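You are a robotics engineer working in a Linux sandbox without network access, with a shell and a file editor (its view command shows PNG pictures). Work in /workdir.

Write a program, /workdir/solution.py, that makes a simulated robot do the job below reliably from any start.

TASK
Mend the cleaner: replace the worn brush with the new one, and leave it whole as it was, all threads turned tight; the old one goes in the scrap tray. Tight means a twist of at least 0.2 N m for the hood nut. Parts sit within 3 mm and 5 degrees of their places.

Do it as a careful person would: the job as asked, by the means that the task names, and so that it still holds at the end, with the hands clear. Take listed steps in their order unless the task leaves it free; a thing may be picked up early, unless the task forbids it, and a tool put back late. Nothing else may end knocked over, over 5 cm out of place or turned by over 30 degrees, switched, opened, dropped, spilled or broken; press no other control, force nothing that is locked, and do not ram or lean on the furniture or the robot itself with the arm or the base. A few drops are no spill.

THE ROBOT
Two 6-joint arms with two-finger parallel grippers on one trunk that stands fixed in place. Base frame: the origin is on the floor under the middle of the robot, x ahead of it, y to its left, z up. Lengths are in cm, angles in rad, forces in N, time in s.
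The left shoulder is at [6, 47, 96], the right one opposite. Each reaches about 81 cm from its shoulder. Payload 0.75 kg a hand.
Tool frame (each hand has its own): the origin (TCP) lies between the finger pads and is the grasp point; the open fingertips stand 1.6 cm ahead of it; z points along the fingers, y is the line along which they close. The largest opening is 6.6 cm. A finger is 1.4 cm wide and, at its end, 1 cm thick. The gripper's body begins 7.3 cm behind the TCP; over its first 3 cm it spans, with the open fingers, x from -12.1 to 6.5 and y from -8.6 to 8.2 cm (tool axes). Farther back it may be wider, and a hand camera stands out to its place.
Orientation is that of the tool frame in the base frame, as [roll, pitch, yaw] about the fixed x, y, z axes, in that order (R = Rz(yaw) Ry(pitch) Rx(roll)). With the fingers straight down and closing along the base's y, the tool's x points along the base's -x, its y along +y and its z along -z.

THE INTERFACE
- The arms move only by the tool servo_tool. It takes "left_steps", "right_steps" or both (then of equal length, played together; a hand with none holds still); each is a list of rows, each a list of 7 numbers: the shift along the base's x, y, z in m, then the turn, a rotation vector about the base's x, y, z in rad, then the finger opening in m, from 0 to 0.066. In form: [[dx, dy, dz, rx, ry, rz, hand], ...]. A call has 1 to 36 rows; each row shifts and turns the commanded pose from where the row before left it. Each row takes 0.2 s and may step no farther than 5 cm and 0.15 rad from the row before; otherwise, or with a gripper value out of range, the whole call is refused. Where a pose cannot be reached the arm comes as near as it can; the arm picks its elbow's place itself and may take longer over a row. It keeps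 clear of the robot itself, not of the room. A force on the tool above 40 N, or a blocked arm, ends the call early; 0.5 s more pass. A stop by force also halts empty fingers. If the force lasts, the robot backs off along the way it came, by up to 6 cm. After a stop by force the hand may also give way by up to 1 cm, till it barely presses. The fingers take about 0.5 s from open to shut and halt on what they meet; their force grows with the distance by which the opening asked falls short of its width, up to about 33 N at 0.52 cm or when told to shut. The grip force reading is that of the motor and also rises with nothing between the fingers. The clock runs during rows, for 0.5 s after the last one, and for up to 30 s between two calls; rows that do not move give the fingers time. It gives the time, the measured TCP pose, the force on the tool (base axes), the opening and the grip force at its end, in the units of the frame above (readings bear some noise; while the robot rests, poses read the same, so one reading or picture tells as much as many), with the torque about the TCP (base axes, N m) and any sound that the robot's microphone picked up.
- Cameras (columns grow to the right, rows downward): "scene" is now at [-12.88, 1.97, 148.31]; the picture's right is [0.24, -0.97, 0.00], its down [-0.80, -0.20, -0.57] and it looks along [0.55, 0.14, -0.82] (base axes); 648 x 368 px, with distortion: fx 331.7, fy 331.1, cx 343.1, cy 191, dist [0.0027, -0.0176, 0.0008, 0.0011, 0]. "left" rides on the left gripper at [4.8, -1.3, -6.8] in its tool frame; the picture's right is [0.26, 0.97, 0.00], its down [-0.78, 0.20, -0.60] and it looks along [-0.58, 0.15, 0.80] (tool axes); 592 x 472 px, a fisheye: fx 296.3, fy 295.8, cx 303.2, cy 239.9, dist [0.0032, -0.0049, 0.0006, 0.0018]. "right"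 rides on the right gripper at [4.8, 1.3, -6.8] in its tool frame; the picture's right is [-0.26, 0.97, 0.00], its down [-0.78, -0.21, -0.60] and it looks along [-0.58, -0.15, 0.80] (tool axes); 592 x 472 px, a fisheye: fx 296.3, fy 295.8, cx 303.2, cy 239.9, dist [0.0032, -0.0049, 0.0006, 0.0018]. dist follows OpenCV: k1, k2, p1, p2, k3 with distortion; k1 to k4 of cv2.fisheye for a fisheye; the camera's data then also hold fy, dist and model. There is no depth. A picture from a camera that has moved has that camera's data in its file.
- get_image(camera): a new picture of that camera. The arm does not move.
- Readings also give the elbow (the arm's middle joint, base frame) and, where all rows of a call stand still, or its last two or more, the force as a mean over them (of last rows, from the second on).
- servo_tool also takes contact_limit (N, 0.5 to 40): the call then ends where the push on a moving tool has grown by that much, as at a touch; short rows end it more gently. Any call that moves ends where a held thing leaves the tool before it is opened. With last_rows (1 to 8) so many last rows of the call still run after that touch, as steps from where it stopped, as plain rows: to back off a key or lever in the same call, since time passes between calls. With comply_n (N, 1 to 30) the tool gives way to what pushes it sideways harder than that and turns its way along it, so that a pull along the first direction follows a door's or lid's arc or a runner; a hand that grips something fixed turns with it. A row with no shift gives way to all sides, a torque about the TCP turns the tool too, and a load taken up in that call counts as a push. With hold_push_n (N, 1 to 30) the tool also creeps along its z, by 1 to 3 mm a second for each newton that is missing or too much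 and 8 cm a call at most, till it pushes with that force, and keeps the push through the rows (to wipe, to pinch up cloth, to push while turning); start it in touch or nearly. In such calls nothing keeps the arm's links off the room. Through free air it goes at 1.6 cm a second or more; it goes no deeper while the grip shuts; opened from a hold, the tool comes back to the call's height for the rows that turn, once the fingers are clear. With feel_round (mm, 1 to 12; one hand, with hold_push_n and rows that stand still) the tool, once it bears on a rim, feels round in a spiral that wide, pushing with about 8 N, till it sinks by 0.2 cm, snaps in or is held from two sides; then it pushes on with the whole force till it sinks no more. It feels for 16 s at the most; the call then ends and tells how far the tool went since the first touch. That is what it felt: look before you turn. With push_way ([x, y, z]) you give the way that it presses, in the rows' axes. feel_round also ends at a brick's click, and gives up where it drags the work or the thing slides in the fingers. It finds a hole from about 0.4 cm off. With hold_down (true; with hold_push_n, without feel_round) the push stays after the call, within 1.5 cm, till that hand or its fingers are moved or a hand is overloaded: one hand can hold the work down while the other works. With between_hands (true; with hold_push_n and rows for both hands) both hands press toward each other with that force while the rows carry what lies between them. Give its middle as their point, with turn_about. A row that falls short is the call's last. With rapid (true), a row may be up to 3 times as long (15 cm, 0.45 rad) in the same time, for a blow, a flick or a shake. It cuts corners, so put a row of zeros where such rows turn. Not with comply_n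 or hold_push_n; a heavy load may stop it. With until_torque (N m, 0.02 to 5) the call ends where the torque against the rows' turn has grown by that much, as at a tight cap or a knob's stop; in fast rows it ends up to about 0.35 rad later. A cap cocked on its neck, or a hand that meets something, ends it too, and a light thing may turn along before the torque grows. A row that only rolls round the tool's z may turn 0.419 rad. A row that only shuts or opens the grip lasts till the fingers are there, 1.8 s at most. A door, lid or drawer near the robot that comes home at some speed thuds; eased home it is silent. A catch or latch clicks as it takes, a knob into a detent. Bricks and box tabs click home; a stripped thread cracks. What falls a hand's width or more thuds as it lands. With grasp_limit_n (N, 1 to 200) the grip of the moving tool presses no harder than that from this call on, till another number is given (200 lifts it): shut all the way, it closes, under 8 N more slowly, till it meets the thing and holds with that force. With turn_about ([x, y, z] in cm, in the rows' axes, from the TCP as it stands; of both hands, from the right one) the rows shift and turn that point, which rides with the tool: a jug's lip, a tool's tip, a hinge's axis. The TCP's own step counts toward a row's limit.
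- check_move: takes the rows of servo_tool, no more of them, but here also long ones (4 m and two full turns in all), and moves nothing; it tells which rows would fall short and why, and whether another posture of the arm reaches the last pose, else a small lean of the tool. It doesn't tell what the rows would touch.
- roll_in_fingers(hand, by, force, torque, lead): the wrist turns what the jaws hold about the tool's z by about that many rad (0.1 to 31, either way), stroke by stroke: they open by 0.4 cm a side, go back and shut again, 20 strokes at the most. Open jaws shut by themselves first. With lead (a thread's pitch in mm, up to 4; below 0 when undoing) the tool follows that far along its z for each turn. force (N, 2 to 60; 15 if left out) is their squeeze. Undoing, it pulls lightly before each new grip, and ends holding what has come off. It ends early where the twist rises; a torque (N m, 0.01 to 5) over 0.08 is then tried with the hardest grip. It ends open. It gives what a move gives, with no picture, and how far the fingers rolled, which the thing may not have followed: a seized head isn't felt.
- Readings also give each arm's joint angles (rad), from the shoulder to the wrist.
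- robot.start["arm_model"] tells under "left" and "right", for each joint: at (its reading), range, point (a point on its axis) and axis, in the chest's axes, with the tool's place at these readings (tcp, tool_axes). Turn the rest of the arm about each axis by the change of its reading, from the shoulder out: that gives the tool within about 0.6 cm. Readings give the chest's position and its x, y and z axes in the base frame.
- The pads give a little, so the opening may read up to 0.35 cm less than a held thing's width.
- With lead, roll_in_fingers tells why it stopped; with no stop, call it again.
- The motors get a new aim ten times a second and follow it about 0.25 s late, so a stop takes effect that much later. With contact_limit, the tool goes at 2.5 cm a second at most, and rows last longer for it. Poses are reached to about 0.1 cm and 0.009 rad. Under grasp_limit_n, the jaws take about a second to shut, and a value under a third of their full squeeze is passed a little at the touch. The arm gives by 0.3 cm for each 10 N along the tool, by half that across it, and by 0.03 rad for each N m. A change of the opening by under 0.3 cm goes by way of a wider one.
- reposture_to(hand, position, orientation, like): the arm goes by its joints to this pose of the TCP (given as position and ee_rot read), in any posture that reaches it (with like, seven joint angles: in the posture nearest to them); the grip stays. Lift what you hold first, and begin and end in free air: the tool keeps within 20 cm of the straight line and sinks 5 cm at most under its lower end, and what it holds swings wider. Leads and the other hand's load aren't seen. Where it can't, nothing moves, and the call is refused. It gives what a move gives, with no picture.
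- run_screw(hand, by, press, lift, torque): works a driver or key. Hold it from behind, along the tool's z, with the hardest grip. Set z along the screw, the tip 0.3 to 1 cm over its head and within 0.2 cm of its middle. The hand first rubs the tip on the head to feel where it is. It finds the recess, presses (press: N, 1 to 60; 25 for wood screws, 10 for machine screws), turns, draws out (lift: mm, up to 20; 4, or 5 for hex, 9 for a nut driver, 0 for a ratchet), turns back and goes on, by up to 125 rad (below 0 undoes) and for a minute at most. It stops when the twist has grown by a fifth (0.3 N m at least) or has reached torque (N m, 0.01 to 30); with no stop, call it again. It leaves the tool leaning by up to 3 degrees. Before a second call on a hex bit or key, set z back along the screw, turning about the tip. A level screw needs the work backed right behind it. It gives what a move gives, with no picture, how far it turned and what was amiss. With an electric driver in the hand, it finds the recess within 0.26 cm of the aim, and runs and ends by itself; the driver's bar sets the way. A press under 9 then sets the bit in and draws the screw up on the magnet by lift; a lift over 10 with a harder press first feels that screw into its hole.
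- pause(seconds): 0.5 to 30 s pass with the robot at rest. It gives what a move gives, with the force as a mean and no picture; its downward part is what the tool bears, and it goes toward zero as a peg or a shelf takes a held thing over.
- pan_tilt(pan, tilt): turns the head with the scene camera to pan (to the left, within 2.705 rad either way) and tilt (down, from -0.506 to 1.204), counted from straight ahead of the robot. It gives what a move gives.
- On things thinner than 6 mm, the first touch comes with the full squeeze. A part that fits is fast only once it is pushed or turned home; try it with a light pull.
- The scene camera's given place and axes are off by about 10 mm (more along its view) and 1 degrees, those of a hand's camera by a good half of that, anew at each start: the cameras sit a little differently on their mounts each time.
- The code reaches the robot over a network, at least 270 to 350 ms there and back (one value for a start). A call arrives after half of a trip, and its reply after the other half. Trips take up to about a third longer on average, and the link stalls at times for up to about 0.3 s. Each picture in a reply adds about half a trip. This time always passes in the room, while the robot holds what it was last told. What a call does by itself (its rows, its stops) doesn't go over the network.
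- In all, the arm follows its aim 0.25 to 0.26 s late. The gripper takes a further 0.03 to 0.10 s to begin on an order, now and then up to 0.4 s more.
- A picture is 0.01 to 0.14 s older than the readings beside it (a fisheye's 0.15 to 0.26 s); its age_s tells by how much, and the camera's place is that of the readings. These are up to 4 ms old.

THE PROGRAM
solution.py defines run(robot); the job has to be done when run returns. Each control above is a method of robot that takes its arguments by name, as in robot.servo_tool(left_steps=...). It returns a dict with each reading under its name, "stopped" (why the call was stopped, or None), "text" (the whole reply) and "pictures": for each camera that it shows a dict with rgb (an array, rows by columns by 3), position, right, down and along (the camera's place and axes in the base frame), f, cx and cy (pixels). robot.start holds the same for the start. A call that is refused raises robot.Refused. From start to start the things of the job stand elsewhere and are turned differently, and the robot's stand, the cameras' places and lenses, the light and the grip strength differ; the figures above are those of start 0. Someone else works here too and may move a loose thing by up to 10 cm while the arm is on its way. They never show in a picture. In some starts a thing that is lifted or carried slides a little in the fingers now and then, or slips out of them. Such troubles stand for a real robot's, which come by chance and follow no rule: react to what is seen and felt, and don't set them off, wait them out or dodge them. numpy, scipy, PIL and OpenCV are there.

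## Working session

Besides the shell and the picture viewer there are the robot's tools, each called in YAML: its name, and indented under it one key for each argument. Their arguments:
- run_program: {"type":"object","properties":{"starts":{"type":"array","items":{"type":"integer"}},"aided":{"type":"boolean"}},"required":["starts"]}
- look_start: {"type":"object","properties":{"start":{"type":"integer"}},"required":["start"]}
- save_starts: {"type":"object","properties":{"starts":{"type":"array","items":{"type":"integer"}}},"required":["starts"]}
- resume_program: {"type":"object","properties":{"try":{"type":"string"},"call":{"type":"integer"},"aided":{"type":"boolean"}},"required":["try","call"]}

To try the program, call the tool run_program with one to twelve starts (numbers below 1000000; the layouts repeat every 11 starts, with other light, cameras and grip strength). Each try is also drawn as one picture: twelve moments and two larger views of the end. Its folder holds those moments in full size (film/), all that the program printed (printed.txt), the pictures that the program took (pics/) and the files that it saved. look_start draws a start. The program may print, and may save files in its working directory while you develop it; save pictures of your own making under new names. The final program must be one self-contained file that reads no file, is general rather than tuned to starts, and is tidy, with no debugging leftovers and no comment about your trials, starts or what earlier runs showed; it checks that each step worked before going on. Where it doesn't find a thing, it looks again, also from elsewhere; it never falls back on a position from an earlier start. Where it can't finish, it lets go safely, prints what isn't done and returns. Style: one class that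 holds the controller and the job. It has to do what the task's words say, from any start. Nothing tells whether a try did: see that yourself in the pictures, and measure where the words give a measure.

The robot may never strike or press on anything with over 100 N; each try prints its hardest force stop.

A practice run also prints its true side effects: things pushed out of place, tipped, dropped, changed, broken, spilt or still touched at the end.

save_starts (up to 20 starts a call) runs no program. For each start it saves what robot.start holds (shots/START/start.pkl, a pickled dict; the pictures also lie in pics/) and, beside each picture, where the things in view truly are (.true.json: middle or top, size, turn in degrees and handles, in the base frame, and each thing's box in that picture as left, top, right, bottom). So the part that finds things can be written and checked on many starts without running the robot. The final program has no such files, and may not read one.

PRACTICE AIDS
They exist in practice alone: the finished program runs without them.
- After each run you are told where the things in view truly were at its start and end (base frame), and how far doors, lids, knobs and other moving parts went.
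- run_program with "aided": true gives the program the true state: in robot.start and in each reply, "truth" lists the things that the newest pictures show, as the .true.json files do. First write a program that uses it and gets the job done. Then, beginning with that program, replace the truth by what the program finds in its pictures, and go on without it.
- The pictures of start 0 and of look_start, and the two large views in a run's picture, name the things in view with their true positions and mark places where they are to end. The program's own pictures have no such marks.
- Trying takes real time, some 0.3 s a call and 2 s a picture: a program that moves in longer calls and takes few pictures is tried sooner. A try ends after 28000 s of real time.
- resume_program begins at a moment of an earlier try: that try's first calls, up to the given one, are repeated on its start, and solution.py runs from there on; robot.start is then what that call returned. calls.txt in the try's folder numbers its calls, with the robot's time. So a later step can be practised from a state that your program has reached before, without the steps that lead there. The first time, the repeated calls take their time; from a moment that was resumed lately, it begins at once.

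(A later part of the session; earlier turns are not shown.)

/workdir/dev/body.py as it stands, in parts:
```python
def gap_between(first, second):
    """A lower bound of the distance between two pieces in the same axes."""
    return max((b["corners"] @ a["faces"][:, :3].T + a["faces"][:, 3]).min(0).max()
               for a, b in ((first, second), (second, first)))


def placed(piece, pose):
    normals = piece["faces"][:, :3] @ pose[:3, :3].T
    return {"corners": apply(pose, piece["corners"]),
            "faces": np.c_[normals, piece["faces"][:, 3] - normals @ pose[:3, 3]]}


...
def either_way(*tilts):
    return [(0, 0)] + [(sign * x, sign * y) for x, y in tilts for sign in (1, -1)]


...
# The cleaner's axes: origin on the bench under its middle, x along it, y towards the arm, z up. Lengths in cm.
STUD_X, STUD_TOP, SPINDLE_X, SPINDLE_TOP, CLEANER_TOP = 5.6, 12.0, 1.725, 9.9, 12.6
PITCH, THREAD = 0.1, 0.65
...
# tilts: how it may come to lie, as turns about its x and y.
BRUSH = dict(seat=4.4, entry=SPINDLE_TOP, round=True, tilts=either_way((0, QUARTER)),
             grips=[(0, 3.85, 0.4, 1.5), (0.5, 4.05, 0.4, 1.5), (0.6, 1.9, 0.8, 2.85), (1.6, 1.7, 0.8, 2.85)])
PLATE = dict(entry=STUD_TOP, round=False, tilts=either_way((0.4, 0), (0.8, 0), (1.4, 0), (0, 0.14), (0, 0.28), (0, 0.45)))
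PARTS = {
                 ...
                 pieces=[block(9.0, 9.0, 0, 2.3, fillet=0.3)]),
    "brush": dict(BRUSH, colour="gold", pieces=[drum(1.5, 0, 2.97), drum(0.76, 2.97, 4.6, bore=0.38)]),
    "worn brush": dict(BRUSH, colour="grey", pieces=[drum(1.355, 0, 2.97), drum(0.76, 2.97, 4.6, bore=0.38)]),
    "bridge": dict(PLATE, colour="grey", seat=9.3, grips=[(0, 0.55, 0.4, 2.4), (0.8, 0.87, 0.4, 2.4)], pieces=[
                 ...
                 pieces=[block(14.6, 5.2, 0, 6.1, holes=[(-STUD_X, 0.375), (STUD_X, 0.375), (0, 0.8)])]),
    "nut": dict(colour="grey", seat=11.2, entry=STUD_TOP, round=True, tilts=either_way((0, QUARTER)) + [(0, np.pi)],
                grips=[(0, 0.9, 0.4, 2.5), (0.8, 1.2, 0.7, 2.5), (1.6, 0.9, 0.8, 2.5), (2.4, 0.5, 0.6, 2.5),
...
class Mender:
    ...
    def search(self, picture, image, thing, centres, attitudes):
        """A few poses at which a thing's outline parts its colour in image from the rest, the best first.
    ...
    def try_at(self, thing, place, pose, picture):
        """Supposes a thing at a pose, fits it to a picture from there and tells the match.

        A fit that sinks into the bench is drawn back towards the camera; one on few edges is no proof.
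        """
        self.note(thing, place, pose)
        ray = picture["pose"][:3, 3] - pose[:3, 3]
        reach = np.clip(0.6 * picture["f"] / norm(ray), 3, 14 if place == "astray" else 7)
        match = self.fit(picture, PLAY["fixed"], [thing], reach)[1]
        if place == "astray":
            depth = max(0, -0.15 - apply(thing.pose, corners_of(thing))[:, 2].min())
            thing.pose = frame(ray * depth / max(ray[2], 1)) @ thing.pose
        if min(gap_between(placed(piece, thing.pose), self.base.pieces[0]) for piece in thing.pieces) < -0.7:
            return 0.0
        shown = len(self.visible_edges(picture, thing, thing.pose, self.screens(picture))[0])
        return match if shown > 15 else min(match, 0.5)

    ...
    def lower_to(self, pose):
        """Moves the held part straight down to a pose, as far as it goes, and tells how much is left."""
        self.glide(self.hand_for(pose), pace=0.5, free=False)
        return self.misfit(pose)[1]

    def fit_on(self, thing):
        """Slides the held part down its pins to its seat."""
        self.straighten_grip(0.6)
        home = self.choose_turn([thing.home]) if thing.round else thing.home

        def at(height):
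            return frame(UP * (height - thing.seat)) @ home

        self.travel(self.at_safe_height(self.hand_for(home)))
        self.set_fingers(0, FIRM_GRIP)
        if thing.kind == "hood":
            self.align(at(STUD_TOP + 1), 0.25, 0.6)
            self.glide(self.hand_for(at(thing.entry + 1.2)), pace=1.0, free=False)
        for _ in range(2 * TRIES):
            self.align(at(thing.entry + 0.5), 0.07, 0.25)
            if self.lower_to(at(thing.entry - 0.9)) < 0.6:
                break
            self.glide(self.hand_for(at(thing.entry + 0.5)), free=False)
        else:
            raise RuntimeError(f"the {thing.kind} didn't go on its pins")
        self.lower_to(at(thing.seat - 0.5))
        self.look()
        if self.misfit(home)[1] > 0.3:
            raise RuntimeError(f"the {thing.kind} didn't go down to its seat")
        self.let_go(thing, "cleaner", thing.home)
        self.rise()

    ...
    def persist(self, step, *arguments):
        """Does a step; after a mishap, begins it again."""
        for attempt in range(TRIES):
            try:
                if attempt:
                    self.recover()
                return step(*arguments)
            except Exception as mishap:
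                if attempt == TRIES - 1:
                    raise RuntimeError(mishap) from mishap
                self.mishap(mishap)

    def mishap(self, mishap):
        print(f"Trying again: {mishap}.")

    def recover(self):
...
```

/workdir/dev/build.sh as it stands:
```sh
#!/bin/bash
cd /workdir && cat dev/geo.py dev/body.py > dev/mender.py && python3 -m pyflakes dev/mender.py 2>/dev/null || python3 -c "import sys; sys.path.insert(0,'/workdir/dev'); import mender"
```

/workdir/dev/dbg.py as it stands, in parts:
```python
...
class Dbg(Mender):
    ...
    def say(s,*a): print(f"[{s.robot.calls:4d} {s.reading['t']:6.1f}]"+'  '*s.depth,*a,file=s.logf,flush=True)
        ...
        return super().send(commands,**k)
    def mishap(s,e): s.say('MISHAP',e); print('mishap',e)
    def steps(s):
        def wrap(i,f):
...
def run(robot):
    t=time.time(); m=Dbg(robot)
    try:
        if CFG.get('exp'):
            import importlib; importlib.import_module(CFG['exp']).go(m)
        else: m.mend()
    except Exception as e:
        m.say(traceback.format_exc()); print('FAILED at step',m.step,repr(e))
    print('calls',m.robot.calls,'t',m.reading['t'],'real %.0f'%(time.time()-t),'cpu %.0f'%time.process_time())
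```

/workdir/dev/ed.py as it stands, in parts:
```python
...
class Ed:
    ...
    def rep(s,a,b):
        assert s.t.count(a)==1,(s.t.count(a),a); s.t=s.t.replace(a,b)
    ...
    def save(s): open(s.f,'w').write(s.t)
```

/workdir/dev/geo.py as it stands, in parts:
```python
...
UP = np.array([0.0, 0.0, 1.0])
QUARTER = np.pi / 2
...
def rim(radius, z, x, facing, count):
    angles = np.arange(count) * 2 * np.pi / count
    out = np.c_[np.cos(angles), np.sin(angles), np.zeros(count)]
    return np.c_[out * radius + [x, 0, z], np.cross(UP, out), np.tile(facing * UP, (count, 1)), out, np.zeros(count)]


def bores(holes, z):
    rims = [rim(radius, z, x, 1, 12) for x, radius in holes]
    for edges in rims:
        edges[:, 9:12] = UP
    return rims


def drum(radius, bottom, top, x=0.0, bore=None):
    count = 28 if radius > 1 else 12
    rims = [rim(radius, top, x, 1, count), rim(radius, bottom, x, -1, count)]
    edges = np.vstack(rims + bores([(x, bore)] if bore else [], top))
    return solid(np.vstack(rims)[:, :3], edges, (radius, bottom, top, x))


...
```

View /tmp/o0.jpg

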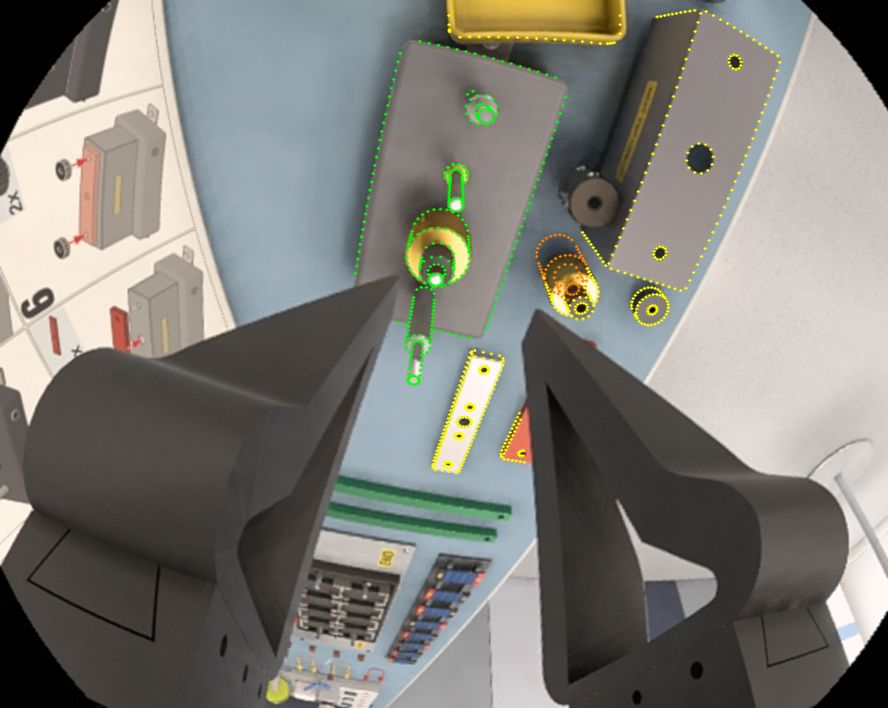

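```bash
cd /workdir/dev; python3 - <<'E'
from ed import Ed
g=Ed('/workdir/dev/geo.py')
g.rep('''def bores(holes, z):
    rims = [rim(radius, z, x, 1, 12) for x, radius in holes]
    for edges in rims:
        edges[:, 9:12] = UP
    return rims
''','''def bores(holes, z, facing=1):
    rims = [rim(radius, z, x, facing, 12) for x, radius in holes]
    for edges in rims:
        edges[:, 9:12] = facing * UP
    return rims
''')
g.rep('''    edges = np.vstack(rims + bores([(x, bore)] if bore else [], top))
''','''    holes = [(x, bore)] if bore else []
    edges = np.vstack(rims + bores(holes, top) + bores(holes, bottom, -1))
''')
g.save()
e=Ed()
e.rep('''BRUSH = dict(seat=4.4, entry=SPINDLE_TOP, round=True, tilts=either_way((0, QUARTER)),
             grips=[(0, 3.85, 0.4, 1.5), (0.5, 4.05, 0.4, 1.5), (0.6, 1.9, 0.8, 2.85), (1.6, 1.7, 0.8, 2.85)])
''','''TUMBLES = either_way((0, QUARTER)) + [(0, np.pi)]
BRUSH = dict(seat=4.4, entry=SPINDLE_TOP, round=True, tilts=TUMBLES,
             grips=[(0, 3.85, 0.4, 1.5), (0.5, 4.05, 0.4, 1.5), (0.6, 1.9, 0.8, 2.85), (1.6, 1.7, 0.8, 2.85),
                    (2.4, 1.1, 0.8, 2.85), (3.1, 0.8, 0.6, 2.85)])
''')
e.rep("round=True, tilts=either_way((0, QUARTER)) + [(0, np.pi)],","round=True, tilts=TUMBLES,")
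e.rep("drum(1.5, 0, 2.97), drum","drum(1.5, 0, 2.97, bore=0.38), drum")
e.rep("drum(1.355, 0, 2.97), drum","drum(1.355, 0, 2.97, bore=0.38), drum")
e.rep('''        if min(gap_between(placed(piece, thing.pose), self.base.pieces[0]) for piece in thing.pieces) < -0.7:
            return 0.0
''','''        solids = [placed(other.pieces[0], other.pose) for other in self.things if other is self.base
                  or (other.round and thing.round and other is not thing and other.place not in (None, "hand"))]
        if min(gap_between(placed(piece, thing.pose), other) for piece, other in product(thing.pieces, solids)) < -0.7:
            return 0.0
''')
e.rep("A fit that sinks into the bench is drawn back towards the camera; one on few edges is no proof.","A fit that sinks into the bench is drawn back towards the camera; one in another thing or on few edges fails.")
e.save()
E
./build.sh; cat ed.py; for c in 246 248 250 252 254 256 258; do python3 t_spot.py 041_start168:$c:6 2>&1 | tail -4; done; ./sl 041_start170 0 9999 170 | grep -n -E "== step|MISHAP|!!"
```

```text
import re
class Ed:
    def __init__(s,f='/workdir/dev/body.py'): s.f=f; s.t=open(f).read()
    def rep(s,a,b):
        assert s.t.count(a)==1,(s.t.count(a),a); s.t=s.t.replace(a,b)
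    def meth(s,name,new):
        m=re.search(r'(    @staticmethod\n|    @property\n)?    def %s\(.*?(?=\n    (?:def |@|# ----)|\n\n\ndef |\Z)'%name,s.t,re.S); assert m,name
        s.t=s.t[:m.start()]+(new.strip('\n')+'\n' if new else '')+s.t[m.end()+(0 if new else 1):]
    def save(s): open(s.f,'w').write(s.t)
   try astray [ -1.52   6.58   1.35 136.78  90.  ] -> [ -1.29   6.76   1.3  138.64  88.47] m=0.62
   try astray [ -2.3    7.     4.6  179.76   0.  ] -> [ -2.36   7.38   4.47 179.76 178.73] m=0.93
041_start168 246 worn brush True astray [ -2.36   7.38   4.47 179.76 178.73] m=0.93 cleaner m=0.92 2.1s
  grip (array([ -2.36,   6.74,   4.29, -89.92,  18.74]), 'room 0.45') 2.5s
[ WARN:0@4.060] global loadsave.cpp:1063 imwrite_ Unsupported depth image for selected encoder is fallbacked to CV_8U.
   try astray [ -2.3    7.05   4.6  179.7    0.  ] -> [ -2.41   7.34   4.64 179.7  178.37] m=0.91
041_start168 248 worn brush True astray [ -2.41   7.34   4.64 179.7  178.37] m=0.91 cleaner m=0.89 3.7s
  grip (array([ -2.41,   6.7 ,   4.47, -90.5 ,  18.07]), 'room 0.51') 4.1s
   try astray [ 16.65 -15.45   0.    -0.5    0.  ] -> [ 16.34 -15.32  -0.05  -0.62   2.04] m=0.55
   try astray [ 13.85 -13.23   1.35 -29.15  90.  ] -> [ 13.88 -13.18   1.33 -37.55  89.88] m=0.59
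   try astray [ 17.13 -15.57   1.35 136.52  90.  ] -> [ 16.66 -15.77   1.29 129.76  89.51] m=0.57
041_start168 250 worn brush False None [ 2.4   7.93  0.19 -0.5   4.27] m=0.00 cleaner m=0.88 3.2s
[ WARN:0@11.293] global loadsave.cpp:1063 imwrite_ Unsupported depth image for selected encoder is fallbacked to CV_8U.
041_start168 252 worn brush False None [ 2.4   7.93  0.19 -0.5   4.27] m=0.00 cleaner m=0.88 8.5s
   try astray [-0.61  5.62  1.35 93.55 90.  ] -> [-0.5   5.73  1.34 94.04 87.29] m=0.64
   try astray [ -2.2   7.1   4.6 179.5   0. ] -> [ -2.34   7.27   4.49 179.52 177.51] m=0.86
041_start168 254 worn brush True astray [ -2.34   7.27   4.49 179.52 177.51] m=0.86 cleaner m=0.93 3.8s
  grip (array([ -2.34,   6.62,   4.33, -89.99,  17.68]), 'room 0.51') 3.6s
   try astray [   2.5     7.4     4.6  -179.95    0.  ] -> [   2.61    7.32    4.62 -179.87  175.78] m=0.57
   try astray [  -2.4     7.      4.6  -179.95    0.  ] -> [  -2.39    7.4     4.47 -179.95  178.55] m=0.91
041_start168 256 worn brush True astray [  -2.39    7.4     4.47 -179.95  178.55] m=0.91 cleaner m=0.87 4.1s
  grip (array([ -2.39,   6.77,   4.29, -90.45,  19.39]), 'room 0.59') 2.6s
[ WARN:0@5.512] global loadsave.cpp:1063 imwrite_ Unsupported depth image for selected encoder is fallbacked to CV_8U.
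041_start168 258 worn brush False None [ 1.26 -0.73  4.34  0.05  2.06] m=0.00 cleaner m=0.50 4.3s
1:[0 0.0] == step 0
39:[21 77.4] == step 1
139:[107 286.6] == step 2
238:[188 474.2] == step 3
262:[206 513.2] == step 4
288:[226 555.9] == step 5
313:[245 597.2] == step 6
318:[247 603.1] == step 7
350:[266 646.3] == step 8
376:[285 685.8] !! servo_tool stopped in row 12 (left hand): the force on the tool passed its limit at 41 N (the readings are from after the stop); the commanded pose is now 
378:[285 689.0] MISHAP stopped in row 12 (left hand): the force on the tool passed its limit at 41 N (the readings are from after the stop); the commanded pose is now the mea
389:[294 704.5] !! servo_tool stopped in row 11 (left hand): the force on the tool passed its limit at 40 N (the readings are from after the stop); the commanded pose is now 
391:[294 707.6] MISHAP stopped in row 11 (left hand): the force on the tool passed its limit at 40 N (the readings are from after the stop); the commanded pose is now the mea
421:[320 755.3] == step 9
461:[353 820.8] == step 10
497:[379 874.0] == step 11
538:[407 930.4] == step 12
689:[517 1168.4] == step 13
851:[627 1414.8] == step 14
```

```bash
cd /workdir; ls runs/041_start170; dev/sl 041_start170 0 9999 230 | sed -n 350,420p | grep -vE "search|try "
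```

```text
calls.txt
ck00_0.pkl
ck01_21.pkl
ck02_107.pkl
ck03_188.pkl
ck04_206.pkl
ck05_226.pkl
ck06_245.pkl
ck07_247.pkl
ck08_266.pkl
ck09_320.pkl
ck10_353.pkl
ck11_379.pkl
ck12_407.pkl
ck13_517.pkl
ck14_627.pkl
film
film.png
log.txt
ov
pics
printed.txt
solution.py
[266 646.3] == step 8
[266 646.3] > pick brush
[266 646.3] > find brush
[267 651.8] move 13 [13.21 9.15 16.2 -180. 0. ] err [0.15 0.09 -0.13] F [15.5 -4.8 1.2] gap 3.12
[268 651.8] look m=0.36 hand [13.36 9.24 16.07 179.97 0.23] corr [0. 0. 0.] 0.0deg
[268 651.8] spot brush True bench m=0.89 [13.4 9.35 -0.07 0.04 0.06]
[269 655.4] move 3 [13.75 9.34 16.2 -179.96 0.06] err [-0.27 0.02 -0.13] F [6.5 -2.6 -0.2] gap 3.12
[270 658.3] move 6 [13.75 9.34 7.33 -179.96 0.06] err [-0.13 0.03 0.16] F [-6.8 2.4 -1.8] gap 3.12
[271 658.3] look m=0.50 hand [13.76 9.4 7.5 -179.94 0.04] corr [0.14 0.03 0.01] 0.2deg
[271 658.3] spot brush True bench m=0.85 [13.48 9.4 -0.16 0.29 0.2 ]
[272 661.3] move 3 [13.84 9.39 6.64 -179.71 0.2 ] err [0.05 0.08 -0.07] F [-6.6 1.6 -1.9] gap 3.12
[273 664.0] move 4 [13.84 9.39 4.89 -179.71 0.2 ] err [0.07 -0.06 -0.05] F [3. -1.7 -1.1] gap 3.12
[274 664.0] TRUE new brush [(13.22, 9.12, 2.3, -162.0, 0)]
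[274 666.2] fingers 0 (10,) 1.41 8.4 [13.92 9.25 4.84 -179.53 0.21]
[275 670.3] push 12 [13.92 9.25 19.61 -179.53 0.21] err [0.04 -0.03 -0.05] F [4.6 -1.6 -0.3] gap 1.41
[276 670.3] look m=0.50 hand [13.93 9.22 19.55 -179.37 0.35] corr [-0.03 0. -0.01] 0.1deg held m=0.89 [0.49 0.05 5.1 ] [-0.7 0.17] at [13.42 9.28 14.45 0.64 1. ]
[276 670.3] > fit_on brush
[277 674.2] move 8 [-1.36 0.42 19.71 -179.87 5.46] err [-0.13 0.11 -0.14] F [-7.2 5.2 -3.1] gap 1.41
[278 675.7] fingers 0 (200,) 1.39 32.2 [-1.5 0.49 19.58 -179.99 5.33]
[278 675.7] > align
[279 675.7] look m=0.94 hand [-1.64 0.43 19.62 179.85 5.46] corr [-0.14 -0.06 0.04] 0.2deg held m=0.71 [0.51 0.06 5.12] [-0.83 0.1 ] at [-2.03 0.02 14.51 -0.22 5.42]
[280 679.3] move 5 [-1.32 0.19 15.52 -179.94 3.03] err [0.14 -0.14 0.12] F [-2. 1.7 -0.1] gap 1.39
[281 679.3] look m=0.88 hand [-1.19 0.06 15.61 -179.74 3.07] corr [-0.01 0.01 -0.03] 0.1deg held m=0.81 [0.51 0.06 5.12] [-0.78 0.05] at [-1.59 -0.13 10.49 0.22 2.9 ]
[282 682.3] move 3 [-1.32 0.19 15.52 -179.94 3.02] err [0.07 -0.04 -0.22] F [-10.6 8.6 -4.3] gap 1.39
[283 682.3] look m=0.81 hand [-1.27 0.14 15.32 -179.88 2.76] corr [-0.03 -0.01 0.02] 0.0deg held m=0.78 [0.51 0.06 5.11] [-0.73 0.05] at [-1.68 -0.02 10.21 0.09 2.61]
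[284 685.8] push 5 [-1.31 0.13 14.12 -179.95 2.34] err [0.04 -0.05 0.48] F [7.4 -4.7 6.8] gap 1.39
[285 685.8] !! servo_tool stopped in row 12 (left hand): the force on the tool passed its limit at 41 N (the readings are from after the stop); the commanded pose is now the measured one []
[285 689.0] push 14 [-1.29 -0.04 9.02 -179.99 0.82] err [0.04 -0.05 5.44] F [9.5 -8.4 7.5] gap 1.42
[285 689.0] MISHAP stopped in row 12 (left hand): the force on the tool passed its limit at 41 N (the readings are from after the stop); the commanded pose is now the measured one
[286 691.9] push 6 [-1.28 0.2 19.77 179.56 6.14] err [0.08 -0.16 -0.46] F [12.7 -10. 2.3] gap 1.37
[286 691.9] > fit_on brush
[287 694.2] push 3 [-1.21 0.08 19.85 179.64 6.57] err [0.01 -0.26 -0.4 ] F [14.8 -11.9 3.7] gap 1.37
[288 696.6] move 3 [-1.34 0.41 19.72 -179.87 5.49] err [0.05 -0.12 -0.26] F [-9. 7.1 -3.9] gap 1.37
[289 697.6] fingers 0 (200,) 1.37 31.7 [-1.29 0.29 19.46 -179.69 5.57]
[289 697.6] > align
[290 697.6] look m=0.88 hand [-1.29 0.29 19.47 -179.71 5.58] corr [-0. -0.01 0.01] 0.0deg held m=0.85 [0.55 0.05 4.96] [-1.06 0.1 ] at [-1.72 -0.13 14.51 0.19 5.52]
[291 701.0] move 5 [-1.3 0.18 15.37 -179.94 3.02] err [0.01 0.04 -0.26] F [7.6 -6.1 0.1] gap 1.37
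[292 701.0] look m=0.86 hand [-1.28 0.2 15.18 -179.92 3.05] corr [0. -0.02 0.08] 0.1deg held m=0.84 [0.53 0.06 4.99] [-1.06 0.16] at [-1.68 0.03 10.18 0.04 2.86]
[293 704.5] push 5 [-1.31 0.12 14. -179.96 2.41] err [0.01 -0.1 0.59] F [-5.9 6.3 2.5] gap 1.37
[294 704.5] !! servo_tool stopped in row 11 (left hand): the force on the tool passed its limit at 40 N (the readings are from after the stop); the commanded pose is now the measured one []
[294 707.6] push 14 [-1.29 -0.04 8.9 -180. 1.12] err [0.04 0.01 5.63] F [7.6 -5.7 4.2] gap 1.36
[294 707.6] MISHAP stopped in row 11 (left hand): the force on the tool passed its limit at 40 N (the readings are from after the stop); the commanded pose is now the measured one
[295 710.5] push 6 [-1.29 0.22 19.66 179.76 6.05] err [0.09 -0.12 -0.31] F [-4.8 2.7 -2.7] gap 1.32
[295 710.5] > fit_on brush
[296 712.8] move 3 [-1.35 0.4 19.61 -179.87 5.49] err [0.13 -0.12 -0.25] F [3.1 -3.1 0.6] gap 1.32
[297 713.8] fingers 0 (200,) 1.32 31.3 [-1.21 0.27 19.48 -179.67 5.33]
[297 713.8] > align
[298 713.8] look m=0.86 hand [-1.25 0.27 19.43 -179.72 5.27] corr [-0.04 0. -0.05] 0.1deg held m=0.78 [0.56 0.06 4.9 ] [-1.24 -0.13] at [-1.67 -0.09 14.53 0.17 4.9 ]
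[299 717.2] move 5 [-1.3 0.17 15.31 -179.93 3.08] err [0. -0.01 -0.26] F [0.5 -0.5 -0.9] gap 1.32
[300 717.2] look m=0.87 hand [-1.26 0.16 15.07 -179.92 2.92] corr [0.03 0.01 0.02] 0.1deg held m=0.79 [0.55 0.06 4.92] [-1.17 0.03] at [-1.68 0.01 10.15 0.03 2.55]
[301 720.1] move 3 [-1.3 0.17 15.33 -179.93 3.06] err [-0.07 0.08 -0.12] F [6.5 -4.7 0. ] gap 1.32
[302 720.1] look m=0.88 hand [-1.36 0.25 15.2 -179.89 2.77] corr [0.01 -0. -0.01] 0.0deg held m=0.78 [0.55 0.06 4.92] [-1.13 0.17] at [-1.8 0.1 10.27 0.06 2.64]
[303 723.1] move 3 [-1.3 0.17 15.33 -179.94 3.04] err [0.03 0.03 -0.09] F [-0.3 1. -1.7] gap 1.32
[304 723.1] look m=0.90 hand [-1.27 0.2 15.23 -179.88 3.02] corr [0. -0. -0.] 0.0deg held m=0.78 [0.55 0.06 4.95] [-1.41 0.11] at [-1.69 0.04 10.27 0.06 2.7 ]
[305 726.6] push 5 [-1.32 0.11 13.97 -179.96 2.58] err [0.09 -0.1 0.63] F [-8.6 7.2 -2.3] gap 1.32
[306 728.8] push 3 [-1.33 0.17 15.37 -179.94 3.17] err [0.01 -0.07 -0.27] F [-1.8 2.1 -2.4] gap 1.32
[306 728.8] > align
[307 728.8] look m=0.92 hand [-1.3 0.11 15.08 -179.97 3.08] corr [0.03 0.01 -0.02] 0.1deg held m=0.80 [0.54 0.05 4.95] [-1.27 0.25] at [-1.68 -0.05 10.12 -0.02 2.83]
[308 731.8] move 3 [-1.33 0.18 15.36 -179.94 3.1 ] err [-0.04 0.01 -0.22] F [17.1 -14.4 1.7] gap 1.32
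[309 731.8] look m=0.92 hand [-1.38 0.19 15.1 -179.99 3.18] corr [-0.02 0. -0.04] 0.0deg held m=0.79 [0.54 0.05 4.95] [-1.24 0.28] at [-1.79 0. 10.14 -0.04 3.05]
[310 734.9] move 3 [-1.32 0.18 15.36 -179.94 3.08] err [-0.06 0.01 -0.2 ] F [9.1 -6.8 -1. ] gap 1.32
[311 734.9] look m=0.85 hand [-1.38 0.2 15.16 -179.97 3.15] corr [0.01 0.01 -0. ] 0.0deg held m=0.83 [0.53 0.05 4.96] [-1.27 0.3 ] at [-1.77 0.02 10.19 -0.02 3.02]
[312 738.4] push 5 [-1.33 0.12 13.97 -179.96 2.49] err [-0.01 -0.22 0.67] F [-5.8 4.7 -0.2] gap 1.32
[313 740.7] push 3 [-1.33 0.18 15.37 -179.94 3.1 ] err [-0.04 -0.01 -0.14] F [18. -13.4 1.5] gap 1.32
[313 740.7] > align
[314 740.7] look m=0.90 hand [-1.36 0.15 15.26 -179.94 3.16] corr [0.01 -0.02 0.03] 0.1deg held m=0.78 [0.53 0.05 4.98] [-1.23 0.31] at [-1.74 -0.04 10.27 0.01 3.04]
[315 744.3] push 5 [-1.33 0.12 13.99 -179.96 2.47] err [0.17 0.02 -0.06] F [11.7 -8.6 -0.1] gap 1.32
[316 748.6] push 13 [-1.31 -0.04 8.89 180. 1.29] err [0.16 0.05 0.16] F [-8.5 7.5 -2.7] gap 1.32
[317 748.6] look m=0.74 hand [-1.16 0. 9.09 -179.87 1.18] corr [-0.01 -0.01 0.04] 0.1deg held m=0.76 [0.65 -0.02 4.6 ] [-0.36 0.1 ] at [-1.72 -0.02 4.47 0.13 0.84]
[319 752.2] fingers 3.1 () 3.16 0.1 [-1.13 0.04 9. -179.89 1.29]
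[320 755.3] push 7 [-1.14 0.11 16.2 -179.88 3.83] err [-0. 0.06 0.11] F [3.7 -3.2 -0.8] gap 3.16
```

```bash
cd /workdir/runs; python3 - <<'E'
import glob,re,collections
import numpy as np
res=collections.defaultdict(list)
for f in sorted(glob.glob('03[4-9]_*/log.txt')+glob.glob('04*/log.txt')):
    L=open(f).read().split('\n'); kind=None; last=None
    for i,l in enumerate(L):
        m=re.search(r'> fit_on (.*)',l)
        if m: kind=m.group(1)
        if '== step' in l or '> start_thread' in l or '> pick' in l: kind=None
        if kind and 'look' in l: last='look'
        elif kind and 'push' in l and last=='look':
            m=re.search(r'push (\d+) \[(.*?)\] err \[(.*?)\]',l); n=int(m.group(1)); e=[float(x) for x in m.group(3).split()]
            if 4<=n<=6 and (kind!='hood' or float(m.group(2).split()[2])<11.3): res[kind].append(e[2])
            last=None
        elif 'TRUE' not in l: last=None
for k,v in res.items(): print(k,len(v),np.round(sorted(v),2)[[0,1,2,len(v)//2]],np.round(sorted(v),2)[-22:])
E
```

```text
brush 14 [-0.25 -0.19 -0.17  0.04] [-0.25 -0.19 -0.17 -0.16 -0.12 -0.06  0.02  0.04  0.09  0.13  0.48  0.59
  0.63  0.67]
bridge 10 [-0.12 -0.06 -0.03  0.05] [-0.12 -0.06 -0.03  0.01  0.04  0.05  0.1   0.15  0.22  0.86]
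hood 10 [-0.58 -0.41 -0.14  0.  ] [-0.58 -0.41 -0.14 -0.05 -0.01  0.    0.04  0.09  0.11  0.18]
guard 8 [-0.28 -0.19 -0.09  0.02] [-0.28 -0.19 -0.09 -0.05  0.02  0.07  0.1   0.79]
```

```bash
cd /workdir/dev; python3 - <<'E'
from ed import Ed
e=Ed()
e.rep("5.6, 12.0, 1.725, 9.9, 12.6","5.6, 12.0, 1.725, 9.8, 12.6")
e.rep("if self.lower_to(at(thing.entry - 0.9)) < 0.6:","if self.lower_to(at(thing.entry - 1.0)) < 0.45:")
e.rep('''                self.mishap(mishap)

    def mishap(self, mishap):
        print(f"Trying again: {mishap}.")
''','''                print(f"Trying again: {mishap}.")
''')
e.save()
d=Ed('/workdir/dev/dbg.py')
d.rep("    def mishap(s,e): s.say('MISHAP',e); print('mishap',e)\n","")
d.rep("    t=time.time(); m=Dbg(robot)\n","    t=time.time(); m=Dbg(robot)\n    def shout(x): m.say('MISHAP' if x.startswith('Try') else 'SAYS',x); print(x[:150])\n    mender.print=shout\n")
d.save()
E
./build.sh; awk 'length>120{print FILENAME":"FNR": "length}' geo.py body.py; grep -n mishap x_*.py; cat x_lie.py
```

```text
geo.py:160: 121
body.py:89: 122
body.py:99: 121
body.py:151: 125
body.py:155: 124
body.py:193: 122
body.py:239: 123
body.py:307: 134
body.py:350: 131
body.py:357: 123
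body.py:431: 122
body.py:447: 124
body.py:456: 124
body.py:472: 121
body.py:544: 121
body.py:757: 126
body.py:771: 122
body.py:772: 125
body.py:826: 121
body.py:836: 125
body.py:909: 121
body.py:925: 127
body.py:929: 121
body.py:942: 124
body.py:1126: 133
body.py:1191: 127
body.py:1201: 129
from dbg import *
def leaned_pick(m,t,rng):
    def grip(_,thing,pose):
        gs=[pose@m.grip_pose(thing,yaw,l) for yaw in m.turns(thing) for l in (-.8,.8)]
        for i in rng.permutation(len(gs)):
            if m.plainest([gs[i]],4.4,thing,skew=.1) is not None: return inv(pose)@gs[i]
        return Mender.choose_grip(m,thing,pose)
    Dbg.choose_grip=grip
    try: m.persist(m.pick,t)
    finally: del Dbg.choose_grip
def lay(m,t,rng,height):
    places=list(islice(m.parking_places(t),0,600,20))
    for i in rng.permutation(len(places)):
        ps=[places[i]@upright(yaw=y)@resting(t,(0,q)) for y in rng.uniform(0,2*np.pi,6) for q in (QUARTER,-QUARTER)]
        for p in ps:
            if -14<p[1,3]<12 and m.plainest([frame(UP*.7)@m.hand_for(p)],t.width+1.6,t) is not None:
                g=frame(UP*height)@m.hand_for(p)
                m.travel(frame(UP*3)@g); m.look(); m.settle(g,.2,.3); m.say('RELEASE',t.kind,xyz(m.world_pose(t)))
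                m.set_fingers(t.width+1.6); m.note(t,None,m.world_pose(t)); m.rise(); return True
def go(m):
    steps=m.steps(); m.persist(*steps[0][1:])
    rng=np.random.default_rng(int(abs(m.mount[0,3]*1e6)))
    for name,h,act in (('brush',.4,m.park),('brush',5,m.park),('brush',3,m.scrap)):
        t={'nut':m.nuts[0],'brush':m.new_brush}[name]
        m.say('== scenario',name,h)
        try:
            leaned_pick(m,t,rng)
            if not lay(m,t,rng,h): m.say('SCEN none',name); m.persist(m.park,t); continue
        except RuntimeError as e:
            m.say('SCEN setup failed',e); m.persist(m.recover)
        if act==m.scrap: m.worn_brush=t
        try:
            n=m.robot.calls; m.persist(m.bring,t,act); m.say('SCEN ok',name,m.robot.calls-n); print('scen ok',name,m.robot.calls-n)
        except RuntimeError as e:
            m.say('SCEN FAIL',name,e); print('scen FAIL',name,e); m.persist(m.recover)
            if m.held: break
    m.persist(m.withdraw)
```

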